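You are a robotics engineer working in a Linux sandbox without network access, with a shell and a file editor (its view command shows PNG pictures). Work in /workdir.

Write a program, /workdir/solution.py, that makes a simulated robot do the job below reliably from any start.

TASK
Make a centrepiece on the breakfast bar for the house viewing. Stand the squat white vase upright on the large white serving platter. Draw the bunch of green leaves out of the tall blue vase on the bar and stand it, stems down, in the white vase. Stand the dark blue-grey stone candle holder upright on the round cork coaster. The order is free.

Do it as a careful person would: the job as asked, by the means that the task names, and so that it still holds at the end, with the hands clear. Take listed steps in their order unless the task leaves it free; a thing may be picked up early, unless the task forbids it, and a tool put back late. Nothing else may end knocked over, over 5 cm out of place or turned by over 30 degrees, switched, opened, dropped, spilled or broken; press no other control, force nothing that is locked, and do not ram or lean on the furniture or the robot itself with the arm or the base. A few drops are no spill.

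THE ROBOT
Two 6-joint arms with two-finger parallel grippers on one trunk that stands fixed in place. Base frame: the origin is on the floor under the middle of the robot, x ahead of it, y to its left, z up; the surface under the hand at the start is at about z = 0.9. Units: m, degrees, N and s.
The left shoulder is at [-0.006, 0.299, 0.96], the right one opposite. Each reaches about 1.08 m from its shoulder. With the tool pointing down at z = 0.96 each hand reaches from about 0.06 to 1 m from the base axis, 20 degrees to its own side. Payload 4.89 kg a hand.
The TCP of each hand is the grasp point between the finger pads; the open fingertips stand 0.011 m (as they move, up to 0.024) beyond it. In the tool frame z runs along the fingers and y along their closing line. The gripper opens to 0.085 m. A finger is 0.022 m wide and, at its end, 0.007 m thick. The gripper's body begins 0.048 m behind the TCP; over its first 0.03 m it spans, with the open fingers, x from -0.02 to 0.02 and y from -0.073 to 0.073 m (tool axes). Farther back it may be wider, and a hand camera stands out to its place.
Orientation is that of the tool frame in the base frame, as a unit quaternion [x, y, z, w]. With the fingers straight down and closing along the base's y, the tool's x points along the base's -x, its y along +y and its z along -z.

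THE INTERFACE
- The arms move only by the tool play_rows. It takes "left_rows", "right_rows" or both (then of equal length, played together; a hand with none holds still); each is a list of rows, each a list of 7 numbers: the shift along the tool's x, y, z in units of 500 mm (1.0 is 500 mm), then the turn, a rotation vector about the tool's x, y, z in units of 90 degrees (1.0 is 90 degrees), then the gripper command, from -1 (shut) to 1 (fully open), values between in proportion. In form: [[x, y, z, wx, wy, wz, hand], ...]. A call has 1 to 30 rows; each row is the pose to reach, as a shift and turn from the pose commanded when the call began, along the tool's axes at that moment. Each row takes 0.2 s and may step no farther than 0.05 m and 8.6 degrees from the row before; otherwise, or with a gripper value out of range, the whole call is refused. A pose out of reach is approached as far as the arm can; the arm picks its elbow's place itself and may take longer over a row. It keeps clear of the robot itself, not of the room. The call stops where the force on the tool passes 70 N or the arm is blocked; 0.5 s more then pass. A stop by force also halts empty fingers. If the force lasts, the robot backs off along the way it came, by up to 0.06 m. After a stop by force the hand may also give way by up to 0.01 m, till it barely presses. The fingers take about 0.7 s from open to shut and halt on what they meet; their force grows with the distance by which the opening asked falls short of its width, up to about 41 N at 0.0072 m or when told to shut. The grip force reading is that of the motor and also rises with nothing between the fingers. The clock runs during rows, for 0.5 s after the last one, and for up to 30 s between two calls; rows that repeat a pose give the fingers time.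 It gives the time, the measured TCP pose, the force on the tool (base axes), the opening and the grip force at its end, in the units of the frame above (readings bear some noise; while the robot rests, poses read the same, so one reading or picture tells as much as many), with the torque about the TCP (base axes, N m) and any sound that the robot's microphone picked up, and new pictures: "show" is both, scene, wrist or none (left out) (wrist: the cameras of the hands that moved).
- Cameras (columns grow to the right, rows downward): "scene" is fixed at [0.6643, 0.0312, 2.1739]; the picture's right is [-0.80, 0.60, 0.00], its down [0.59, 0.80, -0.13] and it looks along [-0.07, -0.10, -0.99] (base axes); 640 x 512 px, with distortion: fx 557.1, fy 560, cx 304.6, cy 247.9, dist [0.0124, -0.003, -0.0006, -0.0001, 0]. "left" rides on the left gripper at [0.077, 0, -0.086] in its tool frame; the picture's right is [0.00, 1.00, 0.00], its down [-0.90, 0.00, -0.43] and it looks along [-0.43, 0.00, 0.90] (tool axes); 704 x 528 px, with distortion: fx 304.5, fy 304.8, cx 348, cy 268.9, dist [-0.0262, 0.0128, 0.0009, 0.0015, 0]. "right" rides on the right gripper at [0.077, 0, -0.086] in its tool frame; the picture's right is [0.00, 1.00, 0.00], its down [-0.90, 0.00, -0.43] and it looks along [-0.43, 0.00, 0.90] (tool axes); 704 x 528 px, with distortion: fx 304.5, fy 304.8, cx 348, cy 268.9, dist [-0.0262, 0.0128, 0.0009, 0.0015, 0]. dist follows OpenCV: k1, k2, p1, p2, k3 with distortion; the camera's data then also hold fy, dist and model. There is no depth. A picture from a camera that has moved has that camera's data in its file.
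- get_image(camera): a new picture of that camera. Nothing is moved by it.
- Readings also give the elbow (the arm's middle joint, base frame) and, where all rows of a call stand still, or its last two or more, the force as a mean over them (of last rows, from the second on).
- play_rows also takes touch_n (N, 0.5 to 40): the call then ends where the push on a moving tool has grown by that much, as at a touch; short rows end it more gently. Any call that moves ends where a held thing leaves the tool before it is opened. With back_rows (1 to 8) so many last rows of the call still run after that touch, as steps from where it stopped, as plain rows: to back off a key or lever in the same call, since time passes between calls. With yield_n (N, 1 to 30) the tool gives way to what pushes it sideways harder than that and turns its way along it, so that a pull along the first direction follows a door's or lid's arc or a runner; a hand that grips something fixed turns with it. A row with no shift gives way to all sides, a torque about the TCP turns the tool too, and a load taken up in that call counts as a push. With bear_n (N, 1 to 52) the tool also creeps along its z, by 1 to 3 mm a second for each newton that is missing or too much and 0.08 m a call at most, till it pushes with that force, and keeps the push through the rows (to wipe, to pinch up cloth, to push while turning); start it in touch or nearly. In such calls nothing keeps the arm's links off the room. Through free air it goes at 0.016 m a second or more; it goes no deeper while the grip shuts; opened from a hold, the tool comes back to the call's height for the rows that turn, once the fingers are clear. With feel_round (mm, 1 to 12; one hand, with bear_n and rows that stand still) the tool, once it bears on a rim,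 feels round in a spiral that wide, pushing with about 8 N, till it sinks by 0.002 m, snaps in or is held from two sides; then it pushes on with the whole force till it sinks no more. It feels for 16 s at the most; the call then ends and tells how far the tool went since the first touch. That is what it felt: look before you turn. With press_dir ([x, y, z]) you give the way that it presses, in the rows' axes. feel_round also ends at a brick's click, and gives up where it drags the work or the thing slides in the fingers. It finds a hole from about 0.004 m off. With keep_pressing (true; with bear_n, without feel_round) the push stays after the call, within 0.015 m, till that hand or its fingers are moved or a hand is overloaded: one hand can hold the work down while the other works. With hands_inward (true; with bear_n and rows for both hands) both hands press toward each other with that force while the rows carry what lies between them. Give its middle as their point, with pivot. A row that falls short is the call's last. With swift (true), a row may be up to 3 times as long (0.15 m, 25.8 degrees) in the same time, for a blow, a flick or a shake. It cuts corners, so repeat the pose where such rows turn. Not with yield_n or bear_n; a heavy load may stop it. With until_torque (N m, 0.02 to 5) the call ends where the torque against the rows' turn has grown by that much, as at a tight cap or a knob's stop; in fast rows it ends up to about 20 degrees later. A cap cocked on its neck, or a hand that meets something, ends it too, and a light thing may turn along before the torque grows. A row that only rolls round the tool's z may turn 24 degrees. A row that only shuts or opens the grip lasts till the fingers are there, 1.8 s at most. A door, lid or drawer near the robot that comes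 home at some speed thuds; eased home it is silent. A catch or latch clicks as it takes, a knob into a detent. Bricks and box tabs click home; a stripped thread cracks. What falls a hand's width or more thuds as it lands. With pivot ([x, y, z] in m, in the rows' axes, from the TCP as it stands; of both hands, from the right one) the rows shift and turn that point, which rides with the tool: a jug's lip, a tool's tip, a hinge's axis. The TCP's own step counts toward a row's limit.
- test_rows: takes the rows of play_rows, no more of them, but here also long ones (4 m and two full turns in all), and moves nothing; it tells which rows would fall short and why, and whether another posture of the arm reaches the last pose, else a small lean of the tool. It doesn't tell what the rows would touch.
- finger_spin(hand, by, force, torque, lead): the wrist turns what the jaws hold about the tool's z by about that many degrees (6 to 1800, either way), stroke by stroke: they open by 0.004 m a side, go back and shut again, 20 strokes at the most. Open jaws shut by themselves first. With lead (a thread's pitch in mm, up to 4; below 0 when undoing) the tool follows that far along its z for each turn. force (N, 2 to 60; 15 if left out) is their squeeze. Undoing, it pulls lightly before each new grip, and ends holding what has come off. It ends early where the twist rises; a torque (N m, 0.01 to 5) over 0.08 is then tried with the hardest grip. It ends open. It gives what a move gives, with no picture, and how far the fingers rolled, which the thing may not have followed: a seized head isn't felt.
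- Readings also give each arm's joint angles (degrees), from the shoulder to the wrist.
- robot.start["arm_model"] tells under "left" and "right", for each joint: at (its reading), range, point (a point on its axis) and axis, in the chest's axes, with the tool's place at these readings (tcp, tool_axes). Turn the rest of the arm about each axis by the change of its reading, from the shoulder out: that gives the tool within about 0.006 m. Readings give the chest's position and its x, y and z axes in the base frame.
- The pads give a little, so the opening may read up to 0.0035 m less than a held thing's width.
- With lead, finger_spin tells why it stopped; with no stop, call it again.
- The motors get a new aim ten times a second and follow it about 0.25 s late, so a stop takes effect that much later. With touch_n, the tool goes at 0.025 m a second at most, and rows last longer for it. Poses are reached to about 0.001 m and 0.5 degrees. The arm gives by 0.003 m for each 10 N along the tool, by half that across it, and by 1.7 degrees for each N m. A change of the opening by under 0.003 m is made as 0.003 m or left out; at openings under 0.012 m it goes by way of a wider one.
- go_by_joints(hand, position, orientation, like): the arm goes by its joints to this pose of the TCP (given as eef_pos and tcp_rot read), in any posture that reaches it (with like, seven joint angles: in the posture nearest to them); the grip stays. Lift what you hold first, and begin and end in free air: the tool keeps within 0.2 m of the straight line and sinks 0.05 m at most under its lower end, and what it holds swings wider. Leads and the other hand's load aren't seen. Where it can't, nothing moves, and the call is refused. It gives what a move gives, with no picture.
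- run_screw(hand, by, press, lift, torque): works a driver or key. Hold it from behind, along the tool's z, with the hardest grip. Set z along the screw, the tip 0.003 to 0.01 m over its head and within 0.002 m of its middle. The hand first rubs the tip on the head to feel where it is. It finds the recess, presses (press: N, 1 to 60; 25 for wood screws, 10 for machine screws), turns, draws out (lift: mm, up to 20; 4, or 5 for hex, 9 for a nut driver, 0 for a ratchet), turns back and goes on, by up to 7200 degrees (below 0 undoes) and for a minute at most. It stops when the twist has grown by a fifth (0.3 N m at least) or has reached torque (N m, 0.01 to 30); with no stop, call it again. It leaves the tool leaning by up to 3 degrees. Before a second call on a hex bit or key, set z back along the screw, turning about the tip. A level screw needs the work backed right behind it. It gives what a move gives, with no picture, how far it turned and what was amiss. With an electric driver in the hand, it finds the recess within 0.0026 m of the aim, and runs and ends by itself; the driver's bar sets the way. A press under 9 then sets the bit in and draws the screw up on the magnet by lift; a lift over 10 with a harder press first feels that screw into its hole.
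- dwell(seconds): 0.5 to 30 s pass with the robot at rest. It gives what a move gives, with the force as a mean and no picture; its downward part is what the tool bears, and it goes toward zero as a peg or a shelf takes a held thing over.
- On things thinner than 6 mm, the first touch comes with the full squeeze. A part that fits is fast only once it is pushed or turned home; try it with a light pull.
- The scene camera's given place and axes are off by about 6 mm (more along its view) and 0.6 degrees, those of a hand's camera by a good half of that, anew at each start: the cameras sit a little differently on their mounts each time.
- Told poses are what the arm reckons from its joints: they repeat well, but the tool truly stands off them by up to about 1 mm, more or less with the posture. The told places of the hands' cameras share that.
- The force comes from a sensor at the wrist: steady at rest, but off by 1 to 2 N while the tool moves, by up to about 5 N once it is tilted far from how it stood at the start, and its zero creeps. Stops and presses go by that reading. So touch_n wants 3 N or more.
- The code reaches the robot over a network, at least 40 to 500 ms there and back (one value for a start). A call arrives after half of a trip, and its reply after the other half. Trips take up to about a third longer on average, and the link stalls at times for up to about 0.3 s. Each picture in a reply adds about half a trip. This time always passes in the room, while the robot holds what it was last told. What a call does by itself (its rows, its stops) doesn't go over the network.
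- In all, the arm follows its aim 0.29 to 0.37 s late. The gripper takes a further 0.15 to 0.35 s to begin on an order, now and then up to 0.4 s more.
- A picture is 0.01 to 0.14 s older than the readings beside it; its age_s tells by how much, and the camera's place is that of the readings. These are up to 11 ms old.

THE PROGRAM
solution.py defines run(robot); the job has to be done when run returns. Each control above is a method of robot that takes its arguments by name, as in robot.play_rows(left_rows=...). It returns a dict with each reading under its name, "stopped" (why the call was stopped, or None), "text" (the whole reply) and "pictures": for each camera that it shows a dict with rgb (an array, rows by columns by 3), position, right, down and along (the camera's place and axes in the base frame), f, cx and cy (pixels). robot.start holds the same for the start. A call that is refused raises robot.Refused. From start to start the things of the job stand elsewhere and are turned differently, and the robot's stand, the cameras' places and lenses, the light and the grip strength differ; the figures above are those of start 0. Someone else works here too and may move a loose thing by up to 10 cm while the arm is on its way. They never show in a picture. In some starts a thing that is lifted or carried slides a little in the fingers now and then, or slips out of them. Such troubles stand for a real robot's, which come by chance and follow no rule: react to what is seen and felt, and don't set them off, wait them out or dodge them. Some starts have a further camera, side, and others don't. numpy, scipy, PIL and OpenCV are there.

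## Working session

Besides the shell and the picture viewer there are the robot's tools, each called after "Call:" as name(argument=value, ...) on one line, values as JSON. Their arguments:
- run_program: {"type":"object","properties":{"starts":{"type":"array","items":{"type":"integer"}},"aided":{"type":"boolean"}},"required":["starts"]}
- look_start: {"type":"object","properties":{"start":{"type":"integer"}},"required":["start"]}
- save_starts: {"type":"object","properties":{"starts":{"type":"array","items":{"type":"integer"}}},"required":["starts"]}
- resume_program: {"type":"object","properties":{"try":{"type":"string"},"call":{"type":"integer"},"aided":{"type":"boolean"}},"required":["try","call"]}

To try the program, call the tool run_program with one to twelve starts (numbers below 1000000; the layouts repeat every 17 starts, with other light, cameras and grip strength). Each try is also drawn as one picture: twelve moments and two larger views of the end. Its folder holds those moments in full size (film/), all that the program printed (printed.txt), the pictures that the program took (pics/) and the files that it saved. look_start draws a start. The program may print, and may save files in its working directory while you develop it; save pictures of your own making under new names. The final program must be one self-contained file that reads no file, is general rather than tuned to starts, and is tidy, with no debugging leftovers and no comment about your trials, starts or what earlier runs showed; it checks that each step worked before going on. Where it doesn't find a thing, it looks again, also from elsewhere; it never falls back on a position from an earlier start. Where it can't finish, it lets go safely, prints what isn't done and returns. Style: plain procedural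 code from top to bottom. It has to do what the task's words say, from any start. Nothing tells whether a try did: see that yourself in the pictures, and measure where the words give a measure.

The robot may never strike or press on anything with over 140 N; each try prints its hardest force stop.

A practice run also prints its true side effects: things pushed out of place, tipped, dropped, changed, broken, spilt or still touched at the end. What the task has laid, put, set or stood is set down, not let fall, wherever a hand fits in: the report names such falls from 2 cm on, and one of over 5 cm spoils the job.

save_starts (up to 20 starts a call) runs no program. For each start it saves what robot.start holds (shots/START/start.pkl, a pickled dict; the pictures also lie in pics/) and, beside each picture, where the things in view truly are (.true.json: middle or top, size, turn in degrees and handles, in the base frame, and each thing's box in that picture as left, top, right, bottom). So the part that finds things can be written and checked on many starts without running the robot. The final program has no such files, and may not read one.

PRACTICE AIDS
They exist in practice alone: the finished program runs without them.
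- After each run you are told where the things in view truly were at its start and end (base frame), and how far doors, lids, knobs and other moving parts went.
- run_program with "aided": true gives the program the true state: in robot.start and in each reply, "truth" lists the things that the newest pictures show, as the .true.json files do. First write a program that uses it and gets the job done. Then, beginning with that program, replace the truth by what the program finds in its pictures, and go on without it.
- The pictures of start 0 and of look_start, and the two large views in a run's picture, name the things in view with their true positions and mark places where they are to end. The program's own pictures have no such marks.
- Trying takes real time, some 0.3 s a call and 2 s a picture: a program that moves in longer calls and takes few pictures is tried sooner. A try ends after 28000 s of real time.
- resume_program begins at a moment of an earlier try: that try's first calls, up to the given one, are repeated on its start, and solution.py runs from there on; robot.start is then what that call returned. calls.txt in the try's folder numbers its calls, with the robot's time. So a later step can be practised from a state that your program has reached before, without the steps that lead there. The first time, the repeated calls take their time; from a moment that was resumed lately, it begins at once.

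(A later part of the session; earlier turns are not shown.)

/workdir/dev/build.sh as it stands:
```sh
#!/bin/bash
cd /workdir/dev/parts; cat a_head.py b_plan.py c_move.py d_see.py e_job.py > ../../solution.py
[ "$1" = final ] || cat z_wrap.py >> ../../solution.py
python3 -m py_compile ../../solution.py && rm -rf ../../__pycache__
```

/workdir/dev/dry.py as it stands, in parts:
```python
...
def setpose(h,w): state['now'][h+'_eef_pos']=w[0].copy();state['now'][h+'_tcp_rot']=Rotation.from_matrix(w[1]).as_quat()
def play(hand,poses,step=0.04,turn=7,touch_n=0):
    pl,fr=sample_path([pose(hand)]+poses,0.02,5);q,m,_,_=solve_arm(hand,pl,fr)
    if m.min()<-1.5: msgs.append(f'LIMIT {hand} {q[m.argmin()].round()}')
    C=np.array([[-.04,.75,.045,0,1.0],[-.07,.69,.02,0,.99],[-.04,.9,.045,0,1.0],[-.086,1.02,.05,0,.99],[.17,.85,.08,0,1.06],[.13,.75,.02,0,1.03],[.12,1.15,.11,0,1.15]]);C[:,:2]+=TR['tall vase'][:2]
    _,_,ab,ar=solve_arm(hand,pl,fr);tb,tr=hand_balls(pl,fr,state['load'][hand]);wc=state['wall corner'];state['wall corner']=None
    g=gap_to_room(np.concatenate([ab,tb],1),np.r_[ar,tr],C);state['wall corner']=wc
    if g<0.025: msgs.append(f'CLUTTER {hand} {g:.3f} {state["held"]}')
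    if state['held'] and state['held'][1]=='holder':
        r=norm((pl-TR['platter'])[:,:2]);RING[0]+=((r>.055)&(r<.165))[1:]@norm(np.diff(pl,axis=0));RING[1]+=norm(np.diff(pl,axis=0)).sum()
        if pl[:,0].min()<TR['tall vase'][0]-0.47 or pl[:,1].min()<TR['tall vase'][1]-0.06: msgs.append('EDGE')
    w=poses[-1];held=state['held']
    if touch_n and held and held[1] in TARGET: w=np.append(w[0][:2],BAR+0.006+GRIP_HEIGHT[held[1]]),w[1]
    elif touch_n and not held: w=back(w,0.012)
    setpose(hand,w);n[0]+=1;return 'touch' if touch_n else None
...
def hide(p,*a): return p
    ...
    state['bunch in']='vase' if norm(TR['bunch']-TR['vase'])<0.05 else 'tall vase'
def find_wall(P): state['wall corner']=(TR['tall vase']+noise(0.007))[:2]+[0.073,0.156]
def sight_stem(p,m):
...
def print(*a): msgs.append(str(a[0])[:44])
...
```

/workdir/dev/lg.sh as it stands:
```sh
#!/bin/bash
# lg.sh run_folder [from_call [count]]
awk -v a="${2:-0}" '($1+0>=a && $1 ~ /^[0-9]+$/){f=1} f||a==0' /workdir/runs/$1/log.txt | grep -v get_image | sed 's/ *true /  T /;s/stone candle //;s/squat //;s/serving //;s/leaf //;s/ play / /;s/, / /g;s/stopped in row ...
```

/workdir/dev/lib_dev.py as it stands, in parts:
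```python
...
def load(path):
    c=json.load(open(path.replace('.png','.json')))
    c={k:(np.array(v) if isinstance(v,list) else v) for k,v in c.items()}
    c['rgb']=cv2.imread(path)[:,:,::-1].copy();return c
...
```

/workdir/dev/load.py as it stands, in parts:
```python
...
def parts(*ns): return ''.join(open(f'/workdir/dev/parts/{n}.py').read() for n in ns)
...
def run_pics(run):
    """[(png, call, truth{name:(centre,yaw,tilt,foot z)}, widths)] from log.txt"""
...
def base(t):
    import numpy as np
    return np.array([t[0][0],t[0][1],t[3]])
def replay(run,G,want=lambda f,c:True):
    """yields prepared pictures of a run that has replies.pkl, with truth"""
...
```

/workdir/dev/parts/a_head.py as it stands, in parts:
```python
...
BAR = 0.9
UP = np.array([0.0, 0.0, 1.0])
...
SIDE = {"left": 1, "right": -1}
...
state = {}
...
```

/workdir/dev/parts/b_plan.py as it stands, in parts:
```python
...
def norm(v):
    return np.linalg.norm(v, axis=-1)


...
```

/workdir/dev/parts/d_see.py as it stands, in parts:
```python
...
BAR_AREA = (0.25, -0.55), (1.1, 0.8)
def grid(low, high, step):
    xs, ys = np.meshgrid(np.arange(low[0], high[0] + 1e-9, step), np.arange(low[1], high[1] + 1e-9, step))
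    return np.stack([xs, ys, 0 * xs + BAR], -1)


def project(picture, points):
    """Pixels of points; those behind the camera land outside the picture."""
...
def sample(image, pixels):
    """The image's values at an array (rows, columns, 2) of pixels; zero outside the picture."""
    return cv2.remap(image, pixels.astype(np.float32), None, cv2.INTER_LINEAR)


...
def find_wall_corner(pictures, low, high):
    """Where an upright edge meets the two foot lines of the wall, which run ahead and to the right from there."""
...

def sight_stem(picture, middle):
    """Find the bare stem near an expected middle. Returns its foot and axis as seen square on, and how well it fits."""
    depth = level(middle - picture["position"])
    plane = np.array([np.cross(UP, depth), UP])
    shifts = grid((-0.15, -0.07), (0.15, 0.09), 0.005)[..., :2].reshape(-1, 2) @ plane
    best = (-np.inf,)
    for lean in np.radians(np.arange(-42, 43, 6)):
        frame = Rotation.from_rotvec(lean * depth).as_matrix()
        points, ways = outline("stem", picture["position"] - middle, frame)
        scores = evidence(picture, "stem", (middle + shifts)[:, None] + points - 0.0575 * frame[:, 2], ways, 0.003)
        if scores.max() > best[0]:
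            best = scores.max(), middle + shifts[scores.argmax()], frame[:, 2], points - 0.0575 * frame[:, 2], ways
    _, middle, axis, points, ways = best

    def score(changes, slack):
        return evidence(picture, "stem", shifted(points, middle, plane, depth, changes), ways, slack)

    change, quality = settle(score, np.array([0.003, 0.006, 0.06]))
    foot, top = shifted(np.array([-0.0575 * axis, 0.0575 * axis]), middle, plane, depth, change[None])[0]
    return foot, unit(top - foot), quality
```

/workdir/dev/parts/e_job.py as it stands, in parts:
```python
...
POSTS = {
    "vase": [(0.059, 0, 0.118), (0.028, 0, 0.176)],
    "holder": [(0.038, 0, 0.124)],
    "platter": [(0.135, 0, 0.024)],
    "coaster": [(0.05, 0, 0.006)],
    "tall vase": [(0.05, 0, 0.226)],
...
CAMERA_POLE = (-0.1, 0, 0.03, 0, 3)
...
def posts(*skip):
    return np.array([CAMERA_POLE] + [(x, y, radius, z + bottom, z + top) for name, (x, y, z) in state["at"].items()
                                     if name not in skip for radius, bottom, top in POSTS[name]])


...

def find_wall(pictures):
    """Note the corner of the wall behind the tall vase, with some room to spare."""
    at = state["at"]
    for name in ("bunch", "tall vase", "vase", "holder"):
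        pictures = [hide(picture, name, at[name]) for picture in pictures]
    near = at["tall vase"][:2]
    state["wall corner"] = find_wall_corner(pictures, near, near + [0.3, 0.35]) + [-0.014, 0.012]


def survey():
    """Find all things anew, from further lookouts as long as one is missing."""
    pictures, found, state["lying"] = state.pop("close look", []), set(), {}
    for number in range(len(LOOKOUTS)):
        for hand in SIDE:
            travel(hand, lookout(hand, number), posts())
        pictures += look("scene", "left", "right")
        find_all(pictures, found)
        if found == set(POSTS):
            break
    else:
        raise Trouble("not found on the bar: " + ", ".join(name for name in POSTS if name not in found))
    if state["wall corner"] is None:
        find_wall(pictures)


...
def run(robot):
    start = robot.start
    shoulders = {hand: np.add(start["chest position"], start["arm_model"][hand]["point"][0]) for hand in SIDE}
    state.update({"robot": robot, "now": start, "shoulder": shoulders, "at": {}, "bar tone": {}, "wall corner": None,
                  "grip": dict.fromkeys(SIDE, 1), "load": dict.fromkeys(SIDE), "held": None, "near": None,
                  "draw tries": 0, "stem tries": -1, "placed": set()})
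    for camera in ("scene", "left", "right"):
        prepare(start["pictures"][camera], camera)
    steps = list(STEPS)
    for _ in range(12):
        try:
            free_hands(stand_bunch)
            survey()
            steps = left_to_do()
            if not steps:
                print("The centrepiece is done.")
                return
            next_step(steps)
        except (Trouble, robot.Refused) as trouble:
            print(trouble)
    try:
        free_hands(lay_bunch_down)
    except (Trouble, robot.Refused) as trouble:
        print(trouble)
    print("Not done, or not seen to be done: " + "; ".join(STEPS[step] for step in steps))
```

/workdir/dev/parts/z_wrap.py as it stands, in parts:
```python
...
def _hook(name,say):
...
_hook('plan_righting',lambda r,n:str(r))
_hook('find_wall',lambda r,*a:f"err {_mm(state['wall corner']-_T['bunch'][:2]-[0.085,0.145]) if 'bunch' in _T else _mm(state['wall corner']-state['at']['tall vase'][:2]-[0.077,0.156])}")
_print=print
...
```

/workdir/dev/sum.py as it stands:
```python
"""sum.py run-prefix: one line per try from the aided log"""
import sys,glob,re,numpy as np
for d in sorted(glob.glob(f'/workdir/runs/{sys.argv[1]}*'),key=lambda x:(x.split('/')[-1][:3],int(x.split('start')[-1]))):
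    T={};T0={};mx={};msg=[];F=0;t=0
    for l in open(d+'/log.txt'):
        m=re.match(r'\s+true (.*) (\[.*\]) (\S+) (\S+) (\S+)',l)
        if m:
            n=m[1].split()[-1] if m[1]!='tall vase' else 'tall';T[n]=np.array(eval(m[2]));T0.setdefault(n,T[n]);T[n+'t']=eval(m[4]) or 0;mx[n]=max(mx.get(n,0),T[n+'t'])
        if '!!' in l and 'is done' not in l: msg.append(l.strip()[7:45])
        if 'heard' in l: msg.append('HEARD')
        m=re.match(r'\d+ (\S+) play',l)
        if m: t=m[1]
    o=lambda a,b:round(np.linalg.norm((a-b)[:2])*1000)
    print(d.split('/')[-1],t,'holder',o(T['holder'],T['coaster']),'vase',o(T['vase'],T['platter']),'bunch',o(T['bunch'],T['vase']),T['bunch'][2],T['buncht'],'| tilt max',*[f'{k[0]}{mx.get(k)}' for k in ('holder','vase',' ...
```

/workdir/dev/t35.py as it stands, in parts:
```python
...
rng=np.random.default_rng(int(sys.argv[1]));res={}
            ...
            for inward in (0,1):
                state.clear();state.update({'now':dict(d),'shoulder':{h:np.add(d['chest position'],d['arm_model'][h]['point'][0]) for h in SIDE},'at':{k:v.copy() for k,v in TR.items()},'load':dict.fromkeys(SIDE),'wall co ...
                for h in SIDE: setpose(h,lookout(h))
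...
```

```bash
cd /workdir/dev; sed -i "s/^def play(hand,poses,step=0.04,turn=7,touch_n=0):/&\n    touch_n=touch_n==3/" dry.py dry2.py; timeout 570 python3 dry.py 0 4 > /tmp/a 2>&1 & timeout 570 python3 dry2.py 0 60 > /tmp/b 2>&1; wait; cut -c1-300 /tmp/a | head -12;  cut -c1-300 /tmp/b | head -14
```

```text
0 7 None 58 3 ["CLUTTER left 0.005 ('left', 'holder')", "CLUTTER left 0.004 ('left', 'holder')", 'The centrepiece is done.'] {'vase': [0.497, 0.078], 'holder': [0.442, 0.601]}
seed 0 over
1 7 vase 62 3 ["CLUTTER left 0.001 ('left', 'holder')", 'The centrepiece is done.'] {'vase': [0.5, 0.09], 'holder': [0.442, 0.61]}
1 16 vase 61 3 ["CLUTTER right 0.007 ('right', 'holder')", 'The centrepiece is done.'] {'vase': [0.452, 0.014], 'holder': [0.46, 0.446]}
seed 1 over
2 5 holder 62 4 ["CLUTTER right 0.009 ('right', 'holder')", 'The centrepiece is done.'] {'vase': [0.456, -0.011], 'holder': [0.371, 0.41]}
2 7 vase 62 3 ["CLUTTER left -0.004 ('left', 'holder')", "CLUTTER left -0.007 ('left', 'holder')", 'The centrepiece is done.'] {'vase': [0.499, 0.081], 'holder': [0.454, 0.609]}
seed 2 over
3 2 holder 61 8 ["CLUTTER right 0.015 ('right', 'holder')", 'The centrepiece is done.'] {'vase': [0.48, -0.077], 'holder': [0.551, 0.416]}
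3 6 holder 60 6 ["CLUTTER left 0.010 ('left', 'holder')", "CLUTTER left 0.006 ('left', 'holder')", "CLUTTER left 0.019 ('left', 'holder')", 'The centrepiece is done.'] {'vase': [0.611, -0.058], 'holder': [0.499, 0.294]}
3 7 holder 60 4 ["CLUTTER left 0.010 ('left', 'holder')", "CLUTTER left -0.007 ('left', 'holder')", 'The centrepiece is done.'] {'vase': [0.492, 0.076], 'holder': [0.446, 0.605]}
seed 3 over
0 holder 61 4 ["CLUTTER left 0.019 ('left', 'holder')", "CLUTTER left -0.041 ('left', 'holder')", "CLUTTER left -0.031 ('left', 'holder')", "CLUTTER left 0.003 ('left', 'holder')", "CLUTTER left -0.019 ('left', 'holder')", 'CLUTTER left -0.000 None', 'The centrepiece is done.'] {'vase': [0.874, -0.0
7 holder 58 3 ["CLUTTER left 0.017 ('left', 'holder')", 'CLUTTER left 0.022 None', 'The centrepiece is done.'] {'vase': [0.931, -0.014], 'platter': [0.444, -0.029], 'coaster': [0.606, 0.18], 'holder': [0.684, -0.322], 'tall vase': [0.758, -0.381]} {'vase': [0.447, -0.03], 'holder': [0.603, 0.18]}
13 None 56 2 ["CLUTTER left -0.014 ('left', 'holder')", "CLUTTER left 0.018 ('left', 'holder')", "CLUTTER left 0.006 ('left', 'holder')", 'CLUTTER left 0.006 None', 'The centrepiece is done.'] {'vase': [0.917, -0.003], 'platter': [0.457, -0.09], 'coaster': [0.626, 0.458], 'holder': [0.684, -0.272], 
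19 holder 62 4 ["CLUTTER left -0.033 ('left', 'holder')", 'The centrepiece is done.'] {'vase': [0.871, -0.061], 'platter': [0.518, 0.01], 'coaster': [0.543, 0.597], 'holder': [0.734, -0.272], 'tall vase': [0.808, -0.331]} {'vase': [0.522, 0.012], 'holder': [0.548, 0.601]}
21 None 55 2 ["CLUTTER right -0.001 ('right', 'holder')", 'The centrepiece is done.'] {'vase': [0.836, -0.034], 'platter': [0.396, 0.061], 'coaster': [0.636, 0.371], 'holder': [0.684, -0.222], 'tall vase': [0.758, -0.281]} {'vase': [0.396, 0.063], 'holder': [0.64, 0.38]}
25 vase 77 6 ['no way found to go on', 'LIMIT right [ 19.  79.   3. 147. 126.  15.]', 'The centrepiece is done.'] {'vase': [0.946, -0.055], 'platter': [0.686, 0.025], 'coaster': [0.578, 0.403], 'holder': [0.684, -0.322], 'tall vase': [0.758, -0.381]} {'vase': [0.68, 0.021], 'holder': [0.576, 0.409]}
31 holder 62 3 ["CLUTTER left -0.010 ('left', 'holder')", "CLUTTER left -0.038 ('left', 'holder')", "CLUTTER left -0.006 ('left', 'holder')", 'The centrepiece is done.'] {'vase': [0.931, -0.093], 'platter': [0.589, 0.052], 'coaster': [0.547, 0.631], 'holder': [0.684, -0.272], 'tall vase': [0.758, -0
32 vase 61 3 ["CLUTTER left 0.024 ('left', 'holder')", 'The centrepiece is done.'] {'vase': [0.825, -0.135], 'platter': [0.479, 0.076], 'coaster': [0.633, 0.619], 'holder': [0.734, -0.272], 'tall vase': [0.808, -0.331]} {'vase': [0.473, 0.076], 'holder': [0.635, 0.618]}
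39 vase 63 3 ["CLUTTER left -0.037 ('left', 'holder')", "CLUTTER left -0.040 ('left', 'holder')", "CLUTTER left -0.001 ('left', 'holder')", "CLUTTER left 0.020 ('left', 'holder')", 'CLUTTER left 0.023 None', 'The centrepiece is done.'] {'vase': [0.933, -0.049], 'platter': [0.562, -0.088], 'coaster':
41 vase 61 3 ["CLUTTER right 0.023 ('right', 'holder')", "CLUTTER right -0.029 ('right', 'holder')", 'The centrepiece is done.'] {'vase': [0.835, -0.147], 'platter': [0.584, 0.089], 'coaster': [0.603, 0.332], 'holder': [0.684, -0.322], 'tall vase': [0.758, -0.381]} {'vase': [0.586, 0.091], 'holder':
47 None 56 2 ["CLUTTER right 0.011 ('right', 'holder')", "CLUTTER right 0.021 ('right', 'holder')", 'The centrepiece is done.'] {'vase': [0.918, -0.094], 'platter': [0.428, 0.094], 'coaster': [0.584, 0.431], 'holder': [0.684, -0.322], 'tall vase': [0.758, -0.381]} {'vase': [0.429, 0.094], 'holder': 
52 holder 59 3 ["CLUTTER left 0.006 ('left', 'holder')", "CLUTTER left 0.002 ('left', 'holder')", 'CLUTTER left 0.008 None', 'The centrepiece is done.'] {'vase': [0.826, -0.092], 'platter': [0.367, 0.039], 'coaster': [0.632, 0.36], 'holder': [0.684, -0.322], 'tall vase': [0.758, -0.381]} {'vase': [0
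58 holder 62 7 ["CLUTTER left -0.002 ('left', 'holder')", 'The centrepiece is done.'] {'vase': [0.71, -0.091], 'platter': [0.532, 0.128], 'coaster': [0.495, 0.553], 'holder': [0.734, -0.272], 'tall vase': [0.808, -0.331]} {'vase': [0.535, 0.133], 'holder': [0.49, 0.558]}
59 holder 60 3 ["CLUTTER left 0.013 ('left', 'holder')", 'CLUTTER left 0.013 None', 'The centrepiece is done.'] {'vase': [0.736, 0.045], 'platter': [0.419, 0.031], 'coaster': [0.617, 0.466], 'holder': [0.684, -0.272], 'tall vase': [0.758, -0.331]} {'vase': [0.425, 0.034], 'holder': [0.619, 0.467]}
```

```bash
cd /workdir/dev; cat > t39.py <<'E'
"""collect first-survey pictures -> /tmp/first.pkl"""
import sys,re; sys.path.insert(0,'/workdir/dev')
from load import *
exec(parts('a_head','b_plan','c_move','d_see','e_job'))
out=[]
for d in sorted(glob.glob('/workdir/runs/02[0234]_*')+glob.glob('/workdir/runs/019_*')):
    run=d.split('/')[-1]
    try: R=list(replay(run,globals(),lambda f,c:3<=c<=5))
    except Exception as e: print(run,repr(e)[:50]);continue
    if len(R)!=3: continue
    T=[t for t in run_pics(run) if t[1]==5][0][2];at={k:base(T[k]) for k in T if k!='tall'};at['tall vase']=at['bunch']+[0.008,-0.011,-0.006]
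    P=[dict(r[0],tones=r[0]['tones'].astype(np.float16),clear=r[0]['clear'].astype(np.uint8)) for r in R]
    out.append((run,P,at))
pickle.dump(out,open('/tmp/first.pkl','wb'));print(len(out))
E
python3 t39.py; cat > t40.py <<'E'
import sys,re; sys.path.insert(0,'/workdir/dev')
from load import *
exec(parts('a_head','b_plan','c_move','d_see','e_job'))
D=pickle.load(open('/tmp/first.pkl','rb'))
def clutter(pictures,h=0.04):
    places=grid(*BAR_AREA,0.01)+h*UP;votes=0;seen=0
    for picture in pictures:
        px=project(picture,places);clear=sample(picture['clear'],px)==1
        warmth=sample(picture['tones'],px)[...,1]
        votes=votes+clear*np.clip((-warmth-0.25)/0.1,-3,1)
    return votes
ims=[]
for run,P,at in D[::2][:28]:
    P=[dict(p,tones=p['tones'].astype(np.float32),clear=p['clear'].astype(np.float32)) for p in P]
    for n in POSTS: P=[hide(p,n,at[n]) for p in P]
    v=clutter(P);im=np.clip(128+v*42,0,255).astype(np.uint8);im=cv2.cvtColor(im,cv2.COLOR_GRAY2BGR);im[v>1.3]=(0,0,255)
    for n in ('vase','holder','platter','coaster'): cv2.circle(im,((at[n][:2]-BAR_AREA[0])*100).round().astype(int).tolist(),int(POSTS[n][0][0]*100),(0,255,0))
    im=cv2.resize(im.transpose(1,0,2)[::-1,::-1],None,fx=2,fy=2,interpolation=0);cv2.putText(im,run[2:].replace('_start',':'),(200,165),0,0.4,(255,255,0));ims.append(im)
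cv2.imwrite('m.png',np.vstack([np.hstack(ims[i:i+4]) for i in range(0,len(ims)-3,4)]))
E
python3 t40.py
```

```text
56
```

View /workdir/dev/m.png

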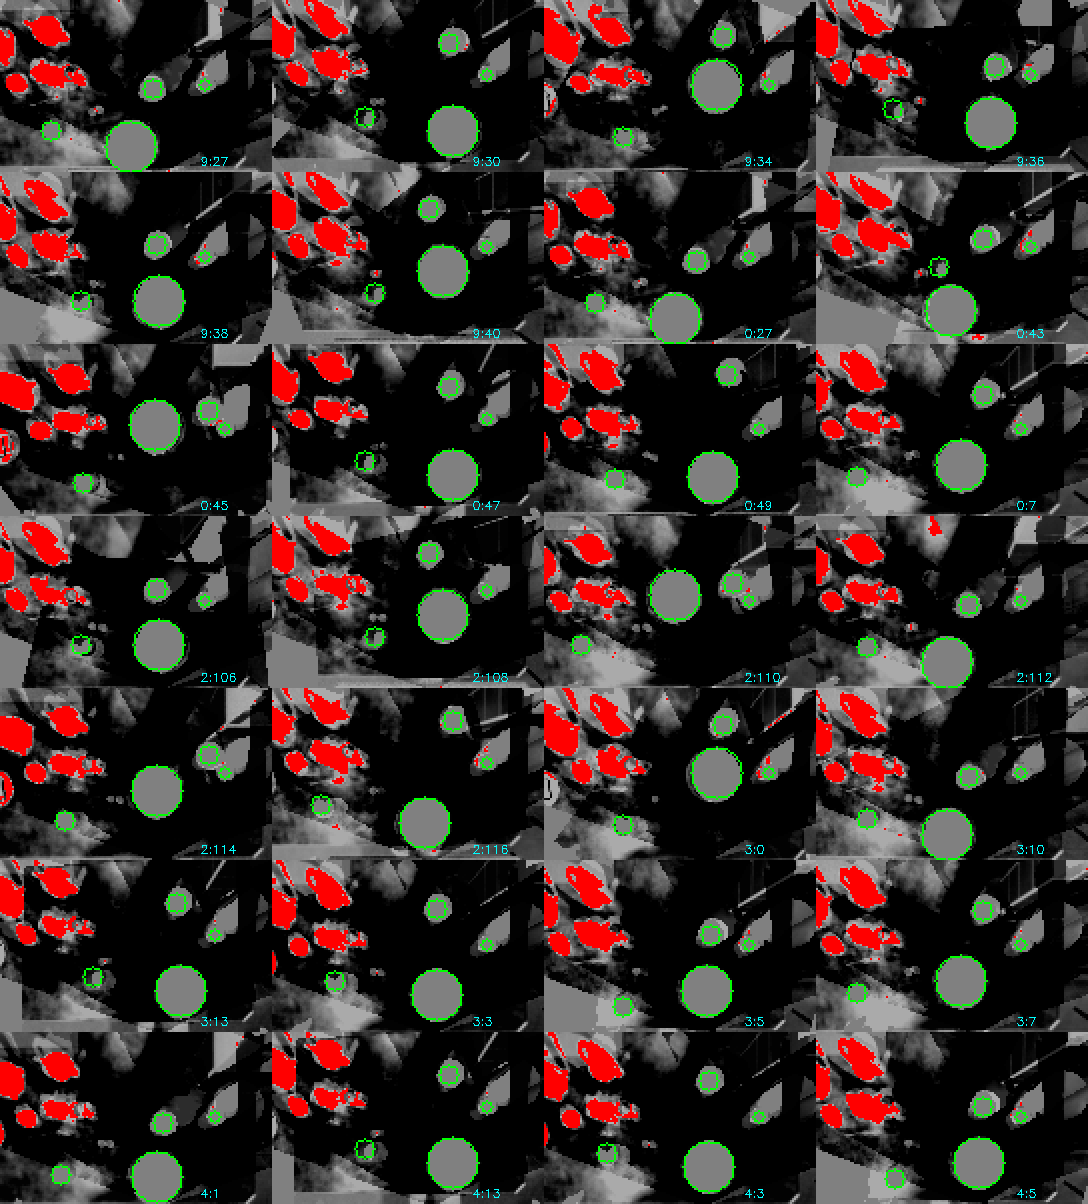

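```bash
cd /workdir/dev; python3 - <<'E'
def rep(a,b):
    global s
    assert s.count(a)==1,a
    s=s.replace(a,b)
p='parts/d_see.py';s=open(p).read()
rep('''def sight_stem(''','''def find_clutter(pictures):
    """Places on the borders of whatever of some size stands on the bar and looks cooler than it from all sides."""
    places, votes = grid(*BAR_AREA, 0.01) + 0.04 * UP, 0
    for picture in pictures:
        pixels = project(picture, places)
        cool = np.clip((-sample(picture["tones"], pixels)[..., 1] - 0.25) / 0.1, -3, 1)
        votes = votes + cool * (sample(picture["clear"], pixels) == 1)
    taken = cv2.morphologyEx((votes > 1.3).astype(np.uint8), cv2.MORPH_CLOSE, np.ones((3, 3), np.uint8))
    return [places[row, column, :2] for border in cv2.findContours(taken, cv2.RETR_EXTERNAL, cv2.CHAIN_APPROX_NONE)[0]
            if cv2.contourArea(border) > 20 for column, row in border[::4, 0]]


def sight_stem(''')
open(p,'w').write(s)
p='parts/e_job.py';s=open(p).read()
a=s.index('def find_wall(');b=s.index('def survey')
s=s[:a]+'''def find_surroundings(pictures):
    """Note the corner of the wall behind the tall vase, with some room to spare, and what else stands on the bar."""
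    at = state["at"]
    for name in ("bunch", "tall vase", "vase", "holder"):
        pictures = [hide(picture, name, at[name]) for picture in pictures]
    near = at["tall vase"][:2]
    state["wall corner"] = find_wall_corner(pictures, near, near + [0.3, 0.35]) + [-0.014, 0.012]
    state["clutter"] = [(*place, 0.025, BAR, BAR + 0.13) for place in find_clutter(pictures[-3:])
                        if all(norm(place - at[name][:2]) > POSTS[name][0][0] + 0.06 for name in at)]


'''+s[b:]
rep('        find_wall(pictures)','        find_surroundings(pictures)')
rep('''    return np.array([CAMERA_POLE] + [(x, y, radius, z + bottom, z + top) for name, (x, y, z) in state["at"].items()
                                     if name not in skip for radius, bottom, top in POSTS[name]])''','''    things = [(x, y, radius, z + bottom, z + top) for name, (x, y, z) in state["at"].items()
              if name not in skip for radius, bottom, top in POSTS[name]]
    return np.array([CAMERA_POLE] + things + state["clutter"])''')
rep('''"bar tone": {}, "wall corner": None,
                  "grip"''','''"bar tone": {}, "wall corner": None,
                  "clutter": [], "grip"''')
open(p,'w').write(s)
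p='parts/z_wrap.py';s=open(p).read();rep("_hook('find_wall'","_hook('find_surroundings'");open(p,'w').write(s)
E
cat > t41.py <<'E'
import sys,re; sys.path.insert(0,'/workdir/dev')
from load import *
exec(parts('a_head','b_plan','c_move','d_see','e_job'))
D=pickle.load(open('/tmp/first.pkl','rb'));ims=[];st=[];C={}
for run,P,at in D:
    P=[dict(p,tones=p['tones'].astype(np.float32),clear=p['clear'].astype(np.float32)) for p in P]
    state['at']=at;find_surroundings(P);c=np.array(state['clutter'])[:,:2];t=at['tall vase'][:2];C[run]=c-t
    st.append([len(c)]+[norm(c-t-o).min()*1000 for o in ([-.07,.69],[-.085,.75],[-.04,.705],[-.085,.9])]+[norm(c-at[n][:2]).min()*1000 for n in ('holder','vase','platter','coaster')])
    odd=c[(c[:,1]-t[1]<0.62)|(c[:,0]-t[0]<-0.2)]
    if len(odd): print(run,len(odd),odd.mean(0).round(2))
print(np.percentile(st,[0,10,50,90,100],axis=0).round());pickle.dump(C,open('/tmp/clut.pkl','wb'))
E
python3 t41.py
```

```text
019_start29 2 [0.54 0.79]
019_start33 2 [0.53 0.79]
020_start45 3 [0.54 0.78]
020_start46 2 [0.53 0.78]
020_start50 2 [0.54 0.78]
022_start112 6 [1.05 0.21]
022_start113 2 [0.54 0.77]
022_start114 2 [0.54 0.8 ]
023_start12 3 [0.54 0.77]
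[[ 43.   2.   3.   4.  11. 524. 327. 229. 136.]
 [ 48.   9.   7.   6.  17. 602. 348. 291. 164.]
 [ 52.  15.  17.  15.  27. 612. 436. 415. 220.]
 [ 59.  22.  28.  26.  33. 622. 536. 501. 278.]
 [ 67.  72.  31.  68.  37. 702. 611. 543. 327.]]
```

```bash
cd /workdir/dev; python3 - <<'E'
for f in ('dry.py','dry2.py'):
    s=open(f).read()
    s=s.replace("def find_wall(P): state['wall corner']=","CL=list(pickle.load(open('/tmp/clut.pkl','rb')).values())\ndef find_surroundings(P): state['clutter']=[(*(c+TR['tall vase'][:2]),0.025,BAR,BAR+0.13) for c in CL[rng.integers(len(CL))] if all(norm(c+TR['tall vase'][:2]-TR[n][:2])>POSTS[n][0][0]+0.06 for n in POSTS)];state['wall corner']=")
    s=s.replace("if g<0.025","if g<0.012")
    open(f,'w').write(s)
for f in ('t35.py',):
    s=open(f).read();s=s.replace("'load':dict.fromkeys(SIDE),","'load':dict.fromkeys(SIDE),'clutter':[],");open(f,'w').write(s)
E
timeout 570 python3 dry.py 0 5 > /tmp/a 2>&1 & timeout 570 python3 dry2.py 0 70 > /tmp/b 2>&1; wait; cut -c1-250 /tmp/a | head -14;  sed "s/'holder': [^]]*], 'tall.*//" /tmp/b | cut -c1-300 | head -14
```

```text
seed 0 over
seed 1 over
seed 2 over
seed 3 over
seed 4 over
ring share 0.0645629306041111
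0 holder 62 24 ["CLUTTER left -0.019 ('left', 'holder')", 'The centrepiece is done.'] {'vase': [0.874, -0.09], 'platter': [0.475, 0.022], 'coaster': [0.61, 0.604], 
21 None 55 3 ["CLUTTER right -0.001 ('right', 'holder')", 'The centrepiece is done.'] {'vase': [0.836, -0.034], 'platter': [0.396, 0.061], 'coaster': [0.636, 0.371], 
25 vase 77 10 ['no way found to go on', 'LIMIT right [ 19.  79.   3. 147. 126.  15.]', 'The centrepiece is done.'] {'vase': [0.946, -0.055], 'platter': [0.686, 0.025], 'coaster': [0.578, 0.403], 
41 vase 60 4 ["CLUTTER right -0.014 ('right', 'holder')", 'The centrepiece is done.'] {'vase': [0.835, -0.147], 'platter': [0.584, 0.089], 'coaster': [0.603, 0.332], 
52 holder 59 4 ["CLUTTER right 0.002 ('right', 'holder')", "CLUTTER right -0.003 ('right', 'holder')", 'CLUTTER right 0.005 None', 'The centrepiece is done.'] {'vase': [0.826, -0.092], 'platter': [0.367, 0.039], 'coaster': [0.632, 0.36], 
61 holder 56 30 ['no way found to go on', 'Not done, or not seen to be done: the candle'] {'vase': [0.89, -0.046], 'platter': [0.615, 0.007], 'coaster': [0.64, 0.633], 
62 holder 60 4 ["CLUTTER left 0.007 ('left', 'holder')", "CLUTTER left 0.009 ('left', 'holder')", 'The centrepiece is done.'] {'vase': [0.882, -0.013], 'platter': [0.467, 0.078], 'coaster': [0.621, 0.412], 
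over
ring share 0.07369160386642394
```

```bash
cd /workdir/dev; python3 - <<'E'
p='parts/e_job.py';s=open(p).read()
s=s.replace('''    for name in ("bunch", "tall vase", "vase", "holder"):
        pictures = [hide''','''    for name in at:
        pictures = [hide''').replace("POSTS[name][0][0] + 0.06 for name in at","POSTS[name][0][0] + 0.04 for name in at")
open(p,'w').write(s)
s=open('t41.py').read()
s=s.replace("    odd=","    st[-1]+=list((state['wall corner']-t-[0.077,0.156])*1000)\n    odd=").replace("if len(odd):","if len(odd) and odd[:,1].min()<0.7:");open('t41.py','w').write(s)
E
sed -i 's/POSTS\[n\]\[0\]\[0\]+0.06/POSTS[n][0][0]+0.04/' dry.py dry2.py; python3 t41.py; ./build.sh; cp -r parts parts_v025
```

```text
022_start112 6 [1.05 0.21]
[[ 43.   2.   3.   4.  11. 524. 327. 229. 136. -11. -16.]
 [ 48.   9.   7.   6.  17. 602. 348. 291. 164. -11. -12.]
 [ 52.  15.  17.  15.  27. 612. 436. 415. 220.   1.   0.]
 [ 59.  22.  28.  26.  33. 622. 536. 501. 278.   9.   4.]
 [ 67.  72.  31.  68.  37. 702. 611. 543. 327.  17.  12.]]
```

Call:
run_program(starts=[119,120,121,122,123,124,125,126,129,131,134,135], aided=true)

```text
start 119: the program ran to its end; ended at 260 s after 140 calls; force stops 0; side effects: none; picture: runs/025_start119/film.png
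truly, at the start (base frame, m): stone candle holder middle [0.684, -0.322, 0.962], turned -68.0 degrees; coaster middle [0.418, 0.405, 0.903], turned -119.0 degrees; squat vase middle [0.924, -0.093, 0.988], turned 112.0 degrees; serving platter middle [0.677, -0.057, 0.912], turned -94.0 degrees; leaf bunch middle [0.75, -0.37, 1.092], turned -90.0 degrees; tealight middle [0.56, 0.24, 0.908], turned -90.0 degrees
truly, at the end (base frame, m): stone candle holder middle [0.418, 0.406, 0.968], turned 0.0 degrees; coaster middle [0.418, 0.405, 0.903], turned -119.0 degrees; squat vase middle [0.672, -0.057, 0.993], turned 112.0 degrees; serving platter middle [0.677, -0.057, 0.912], turned -94.0 degrees; leaf bunch middle [0.668, -0.048, 1.105], turned -99.0 degrees
holder has slipped
The centrepiece is done.

start 120: the program ran to its end; ended at 217 s after 118 calls; force stops 0; side effects: none; picture: runs/025_start120/film.png
truly, at the start (base frame, m): stone candle holder middle [0.684, -0.272, 0.962], turned -68.0 degrees; coaster middle [0.392, 0.504, 0.903], turned 117.0 degrees; squat vase middle [0.65, -0.015, 0.988], turned -15.0 degrees; serving platter middle [0.377, 0.021, 0.912], turned -65.0 degrees; leaf bunch middle [0.75, -0.32, 1.092], turned -90.0 degrees
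truly, at the end (base frame, m): stone candle holder middle [0.398, 0.518, 0.968], turned 33.0 degrees; coaster middle [0.392, 0.504, 0.903], turned 117.0 degrees; squat vase middle [0.375, 0.028, 0.993], turned -15.0 degrees; serving platter middle [0.377, 0.021, 0.912], turned -65.0 degrees; leaf bunch middle [0.368, 0.034, 1.105], turned -70.0 degrees
The centrepiece is done.

start 121: the program ran to its end; ended at 220 s after 114 calls; force stops 0; side effects: none; picture: runs/025_start121/film.png
truly, at the start (base frame, m): stone candle holder middle [0.734, -0.272, 0.962], turned -68.0 degrees; coaster middle [0.555, 0.416, 0.903], turned 24.0 degrees; squat vase middle [0.771, -0.095, 0.988], turned -40.0 degrees; serving platter middle [0.49, -0.07, 0.912], turned -156.0 degrees; leaf bunch middle [0.8, -0.32, 1.092], turned -90.0 degrees; white vase top [0.771, -0.095, 0.906], turned -40.0 degrees
truly, at the end (base frame, m): stone candle holder middle [0.551, 0.422, 0.968], turned -15.0 degrees; coaster middle [0.555, 0.416, 0.903], turned 24.0 degrees; squat vase middle [0.483, -0.068, 0.993], turned -41.0 degrees; serving platter middle [0.49, -0.07, 0.912], turned -156.0 degrees; leaf bunch middle [0.475, -0.06, 1.104], turned -83.0 degrees
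truly, parts that move: kettle switch turns from 0 (shut) to 14 (open) degrees: 0 at the start, 0 to 0 on the way, 0 at the end
The centrepiece is done.

start 122: the program ran to its end; ended at 219 s after 129 calls; force stops 0; side effects: none; picture: runs/025_start122/film.png
truly, at the start (base frame, m): stone candle holder middle [0.684, -0.272, 0.962], turned -68.0 degrees; coaster middle [0.501, 0.495, 0.903], turned 59.0 degrees; squat vase middle [0.857, -0.018, 0.988], turned -173.0 degrees; serving platter middle [0.433, -0.018, 0.912], turned -100.0 degrees; leaf bunch middle [0.75, -0.32, 1.092], turned -90.0 degrees
truly, at the end (base frame, m): stone candle holder middle [0.502, 0.495, 0.968], turned 11.0 degrees; coaster middle [0.502, 0.495, 0.903], turned 59.0 degrees; squat vase middle [0.433, -0.013, 0.993], turned -172.0 degrees; serving platter middle [0.433, -0.018, 0.912], turned -100.0 degrees; leaf bunch middle [0.427, -0.005, 1.105], turned -78.0 degrees
truly, parts that move: kettle switch turns from 0 (shut) to 14 (open) degrees: 0 at the start, 0 to 0 on the way, 0 at the end
holder has moved by 0.068 m
The centrepiece is done.

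start 123: the program ran to its end; ended at 214 s after 114 calls; force stops 0; side effects: none; picture: runs/025_start123/film.png
truly, at the start (base frame, m): stone candle holder middle [0.684, -0.222, 0.962], turned -68.0 degrees; coaster middle [0.456, 0.4, 0.903], turned 122.0 degrees; squat vase middle [0.738, 0.022, 0.988], turned 67.0 degrees; serving platter middle [0.458, 0.005, 0.912], turned 82.0 degrees; leaf bunch middle [0.75, -0.27, 1.092], turned -90.0 degrees; white vase top [0.738, 0.022, 0.906], turned 67.0 degrees
truly, at the end (base frame, m): stone candle holder middle [0.454, 0.398, 0.968], turned 10.0 degrees; coaster middle [0.456, 0.399, 0.903], turned 122.0 degrees; squat vase middle [0.46, 0.004, 0.993], turned 67.0 degrees; serving platter middle [0.458, 0.005, 0.912], turned 82.0 degrees; leaf bunch middle [0.452, 0.012, 1.104], turned -77.0 degrees
The centrepiece is done.

start 124: the program ran to its end; ended at 280 s after 125 calls; force stops 0; side effects: none; picture: runs/025_start124/film.png
truly, at the start (base frame, m): stone candle holder middle [0.684, -0.222, 0.962], turned -68.0 degrees; coaster middle [0.374, 0.41, 0.903], turned 97.0 degrees; squat vase middle [0.735, -0.028, 0.988], turned 19.0 degrees; serving platter middle [0.451, -0.007, 0.912], turned 73.0 degrees; leaf bunch middle [0.75, -0.27, 1.092], turned -90.0 degrees; white vase top [0.735, -0.028, 0.906], turned 19.0 degrees
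truly, at the end (base frame, m): stone candle holder middle [0.377, 0.415, 0.968], turned -27.0 degrees; coaster middle [0.375, 0.411, 0.903], turned 97.0 degrees; squat vase middle [0.449, -0.008, 0.993], turned 23.0 degrees; serving platter middle [0.451, -0.007, 0.912], turned 73.0 degrees; leaf bunch middle [0.442, 0.0, 1.105], turned -73.0 degrees
holder has moved by 0.084 m
The centrepiece is done.

start 125: the program ran to its end; ended at 209 s after 117 calls; force stops 0; side effects: none; picture: runs/025_start125/film.png
truly, at the start (base frame, m): stone candle holder middle [0.734, -0.272, 0.962], turned -68.0 degrees; coaster middle [0.498, 0.292, 0.903], turned 25.0 degrees; squat vase middle [0.917, 0.017, 0.988], turned -59.0 degrees; serving platter middle [0.608, -0.055, 0.912], turned 93.0 degrees; leaf bunch middle [0.8, -0.32, 1.092], turned -90.0 degrees
truly, at the end (base frame, m): stone candle holder middle [0.499, 0.293, 0.968], turned -37.0 degrees; coaster middle [0.498, 0.292, 0.903], turned 25.0 degrees; squat vase middle [0.601, -0.05, 0.993], turned -59.0 degrees; serving platter middle [0.608, -0.055, 0.912], turned 93.0 degrees; leaf bunch middle [0.596, -0.04, 1.104], turned -92.0 degrees
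right hand was stopped: stopped in row 7 (right 
The centrepiece is done.

start 126: the program ran to its end; ended at 207 s after 120 calls; force stops 0; side effects: none; picture: runs/025_start126/film.png
truly, at the start (base frame, m): stone candle holder middle [0.684, -0.222, 0.962], turned -68.0 degrees; coaster middle [0.444, 0.603, 0.903], turned -116.0 degrees; squat vase middle [0.849, -0.033, 0.988], turned 58.0 degrees; serving platter middle [0.497, 0.078, 0.912], turned 90.0 degrees; leaf bunch middle [0.75, -0.27, 1.092], turned -90.0 degrees; white vase top [0.849, -0.033, 0.906], turned 58.0 degrees
truly, at the end (base frame, m): stone candle holder middle [0.448, 0.602, 0.968], turned 42.0 degrees; coaster middle [0.444, 0.603, 0.903], turned -116.0 degrees; squat vase middle [0.498, 0.079, 0.993], turned 58.0 degrees; serving platter middle [0.497, 0.078, 0.912], turned 90.0 degrees; leaf bunch middle [0.491, 0.087, 1.105], turned -78.0 degrees
truly, parts that move: kettle switch turns from 0 (shut) to 14 (open) degrees: 0 at the start, 0 to 0 on the way, 0 at the end
The centrepiece is done.

start 129: the program ran to its end; ended at 266 s after 140 calls; force stops 0; side effects: none; picture: runs/025_start129/film.png
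truly, at the start (base frame, m): stone candle holder middle [0.684, -0.222, 0.962], turned -68.0 degrees; coaster middle [0.45, 0.553, 0.903], turned 64.0 degrees; squat vase middle [0.658, 0.044, 0.988], turned -99.0 degrees; serving platter middle [0.375, 0.146, 0.912], turned -100.0 degrees; leaf bunch middle [0.75, -0.27, 1.092], turned -90.0 degrees; white vase top [0.658, 0.044, 0.906], turned -99.0 degrees
truly, at the end (base frame, m): stone candle holder middle [0.454, 0.563, 0.968], turned 33.0 degrees; coaster middle [0.45, 0.553, 0.903], turned 64.0 degrees; squat vase middle [0.376, 0.151, 0.993], turned -99.0 degrees; serving platter middle [0.375, 0.146, 0.912], turned -100.0 degrees; leaf bunch middle [0.367, 0.157, 1.105], turned -64.0 degrees
truly, parts that move: kettle switch turns from 0 (shut) to 14 (open) degrees: 0 at the start, 0 to 0 on the way, 0 at the end
left hand was stopped: stopped in row 5 (left ha
The centrepiece is done.

start 131: the program ran to its end; ended at 306 s after 164 calls; force stops 0; side effects: none; picture: runs/025_start131/film.png
truly, at the start (base frame, m): stone candle holder middle [0.684, -0.322, 0.962], turned -68.0 degrees; coaster middle [0.443, 0.483, 0.903], turned -94.0 degrees; squat vase middle [0.768, -0.24, 0.988], turned -90.0 degrees; serving platter middle [0.59, 0.022, 0.912], turned 71.0 degrees; leaf bunch middle [0.75, -0.37, 1.092], turned -90.0 degrees
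truly, at the end (base frame, m): stone candle holder middle [0.439, 0.478, 0.968], turned -15.0 degrees; coaster middle [0.444, 0.484, 0.903], turned -95.0 degrees; squat vase middle [0.583, 0.027, 0.993], turned -91.0 degrees; serving platter middle [0.59, 0.022, 0.912], turned 71.0 degrees; leaf bunch middle [0.577, 0.034, 1.106], turned -92.0 degrees
truly, parts that move: kettle switch turns from 0 (shut) to 14 (open) degrees: 0 at the start, 0 to 0 on the way, 0 at the end
holder has slipped
right hand was stopped: stopped in row 5 (right 
The centrepiece is done.

start 134: the program ran to its end; ended at 239 s after 125 calls; force stops 0; side effects: none; picture: runs/025_start134/film.png
truly, at the start (base frame, m): stone candle holder middle [0.684, -0.272, 0.962], turned -68.0 degrees; coaster middle [0.43, 0.452, 0.903], turned 18.0 degrees; squat vase middle [0.954, -0.115, 0.988], turned 133.0 degrees; serving platter middle [0.438, -0.044, 0.912], turned -157.0 degrees; leaf bunch middle [0.75, -0.32, 1.092], turned -90.0 degrees
truly, at the end (base frame, m): stone candle holder middle [0.437, 0.453, 0.968], turned 18.0 degrees; coaster middle [0.43, 0.452, 0.903], turned 18.0 degrees; squat vase middle [0.436, -0.04, 0.993], turned 133.0 degrees; serving platter middle [0.438, -0.044, 0.912], turned -157.0 degrees; leaf bunch middle [0.434, -0.03, 1.105], turned -98.0 degrees
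truly, parts that move: kettle switch turns from 0 (shut) to 14 (open) degrees: 0 at the start, 0 to 0 on the way, 0 at the end
vase has moved by 0.077 m
The centrepiece is done.

start 135: the program ran to its end; ended at 249 s after 116 calls; force stops 0; side effects: none; picture: runs/025_start135/film.png
truly, at the start (base frame, m): stone candle holder middle [0.684, -0.322, 0.962], turned -68.0 degrees; coaster middle [0.46, 0.44, 0.903], turned -151.0 degrees; squat vase middle [0.779, -0.162, 0.988], turned -173.0 degrees; serving platter middle [0.454, 0.01, 0.912], turned -96.0 degrees; leaf bunch middle [0.75, -0.37, 1.092], turned -90.0 degrees; white vase top [0.779, -0.162, 0.906], turned -173.0 degrees
truly, at the end (base frame, m): stone candle holder middle [0.462, 0.441, 0.968], turned 12.0 degrees; coaster middle [0.46, 0.44, 0.903], turned -151.0 degrees; squat vase middle [0.453, 0.014, 0.993], turned -173.0 degrees; serving platter middle [0.454, 0.01, 0.912], turned -96.0 degrees; leaf bunch middle [0.445, 0.021, 1.104], turned -76.0 degrees
truly, parts that move: kettle switch turns from 0 (shut) to 14 (open) degrees: 0 at the start, 0 to 0 on the way, 0 at the end
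The centrepiece is done.
```

```bash
cd /workdir/dev; python3 sum.py 025
```

```text
025_start119 258.7 holder 1 vase 5 bunch 10 1.105 0 | tilt max h0 v0 t0 b9 | moved ['holder has slipped']
025_start120 215.9 holder 15 vase 7 bunch 9 1.105 4 | tilt max h1 v1 t3 b12 | moved 
025_start121 218.4 holder 7 vase 7 bunch 11 1.104 5 | tilt max h0 v2 t2 b6 | moved 
025_start122 218.3 holder 0 vase 5 bunch 10 1.105 6 | tilt max h1 v1 t1 b14 | moved ['holder has moved by 0.068 m']
025_start123 212.4 holder 2 vase 2 bunch 11 1.104 2 | tilt max h1 v1 t1 b6 | moved 
025_start124 277.3 holder 4 vase 2 bunch 11 1.105 2 | tilt max h1 v1 t1 b12 | moved ['holder has moved by 0.084 m']
025_start125 208.1 holder 1 vase 9 bunch 11 1.104 3 | tilt max h0 v1 t1 b14 | moved ['right hand was stopped: stopped in row']
025_start126 206.5 holder 4 vase 1 bunch 11 1.105 1 | tilt max h1 v1 t1 b6 | moved 
025_start129 265.3 holder 11 vase 5 bunch 11 1.105 2 | tilt max h2 v1 t1 b10 | moved ['left hand was stopped: stopped in row ']
025_start131 305.2 holder 8 vase 9 bunch 9 1.106 9 | tilt max h1 v2 t0 b10 | moved ['holder has slipped', 'right hand was stopped: stopped in row']
025_start134 237.8 holder 7 vase 4 bunch 10 1.105 5 | tilt max h1 v2 t1 b16 | moved ['vase has moved by 0.077 m']
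025_start135 246.8 holder 2 vase 4 bunch 11 1.104 2 | tilt max h1 v1 t2 b8 | moved 
```

```bash
cd /workdir/dev; for s in 125 129 131; do grep -B3 '!!.*stopped' ../runs/025_start$s/log.txt | cut -c1-190; done; n=$(grep 'check_hold' -B3 ../runs/025_start120/log.txt | grep -oE '^[0-9]+' | head -1); ./lg.sh 025_start120 0 75 | grep -E 'holder|coaster|check_hold' | cut -c1-100
```

```text
      true squat vase [0.601, -0.05, 0.993] -59.0 0 0.905
      true leaf bunch [0.596, -0.04, 1.104] -92.0 3 0.914
112 199.3 play right 7 [0.4868, -0.0613, 1.1229] F [4.1, -2.9, 6.3] w 0.0847 0.0   the right forearm leant on something, up to 35 N stops so far: 1 stopped in row 7 (right hand): the 
   !! the right hand was stopped: stopped in row 7 (right hand): the arm was blocked; the commanded pose is now the measured one
16 41.6 play left 5 [0.6887, -0.2161, 1.0412] F [1.3, 0.0, 0.4] w 0.0562 24.6   stopped in row 5 (left hand): the held thing left the tool; the commanded pose is now the measured o
      true stone candle holder [0.698, -0.22, 0.962] -67.0 0 0.9
      true leaf bunch [0.749, -0.271, 1.092] -90.0 1 0.906
   !! the left hand was stopped: stopped in row 5 (left hand): the held thing left the tool; the commanded pose is now the measured one
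38 get_image right
39 79.6 play right 5 [0.6767, -0.3128, 1.0393] F [-0.3, 1.5, -1.2] w 0.0568 0.0   stopped in row 5 (right hand): the held thing left the tool; the commanded pose is now the measured 
      true stone candle holder [0.669, -0.311, 0.962] -63.0 0 0.9
   !! the right hand was stopped: stopped in row 5 (right hand): the held thing left the tool; the commanded pose is now the measured one
  T holder [0.684 -0.272 0.962] -68.0 0 0.9
  T coaster [0.392 0.504 0.903] 117.0 0 0.9
   # locate holder [676 -269 900] err [-8 3] q 0.79 [0.28 0.37 0.42]
   # locate coaster [393 508 900] err [1 4] q 0.61 [0.44 0.17 0.0]
   # plan_carry holder 7.0 right p30 y-30 y70
   # locate holder [668 -260 900] err [-16 12] q 0.42 [0.42]
   # locate holder [671 -261 900] err [-13 11] q 0.39 [0.39]
   # locate holder [672 -262 900] err [-12 10] q 0.36 [0.36]
  T holder [0.686 -0.27 0.962] -67.0 0 0.9
  T holder [0.687 -0.27 1.003] -68.0 0 0.941
  T holder [0.686 -0.27 1.004] -68.0 0 0.941
   # check_hold foot [676 -263 942] tilt 1 err [-10 6 0]
  T holder [0.643 -0.245 1.004] -67.0 0 0.942
   # check_hold foot [632 -239 943] tilt 0 err [-11 6 1]
  T holder [0.573 -0.245 1.004] -67.0 0 0.942
   # check_hold foot [562 -239 943] tilt 0 err [-11 6 1]
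  T holder [0.549 -0.136 1.004] -53.0 0 0.942
  T holder [0.55 -0.136 1.004] -53.0 0 0.941
   # check_hold foot [538 -133 943] tilt 0 err [-13 3 1]
  T holder [0.526 -0.026 1.004] -39.0 0 0.942
   # check_hold foot [514 -25 943] tilt 0 err [-12 1 1]
  T holder [0.501 0.084 1.004] -24.0 1 0.941
   # check_hold foot [490 82 942] tilt 1 err [-12 -3 0]
  T holder [0.476 0.193 1.004] -10.0 0 0.942
   # check_hold foot [465 188 943] tilt 0 err [-11 -5 1]
  T holder [0.452 0.302 1.004] 4.0 0 0.942
   # check_hold foot [442 295 943] tilt 0 err [-10 -7 1]
  T holder [0.425 0.41 1.004] 18.0 0 0.942
   # check_hold foot [417 401 943] tilt 0 err [-8 -9 1]
  T holder [0.398 0.518 1.005] 33.0 0 0.942
   # check_hold foot [393 508 944] tilt 1 err [-5 -10 1]
   # locate coaster [385 503 900] err [-7 -1] q 0.31 [0.18 0.06 0.13 0.01]
  T holder [0.398 0.518 1.004] 33.0 0 0.942
  T holder [0.398 0.519 0.968] 33.0 0 0.906
  T holder [0.398 0.518 0.968] 33.0 0 0.906
   # locate holder [391 512 906] err [-7 -6] q 0.73 [0.35 0.37 0.17 0.0]
```

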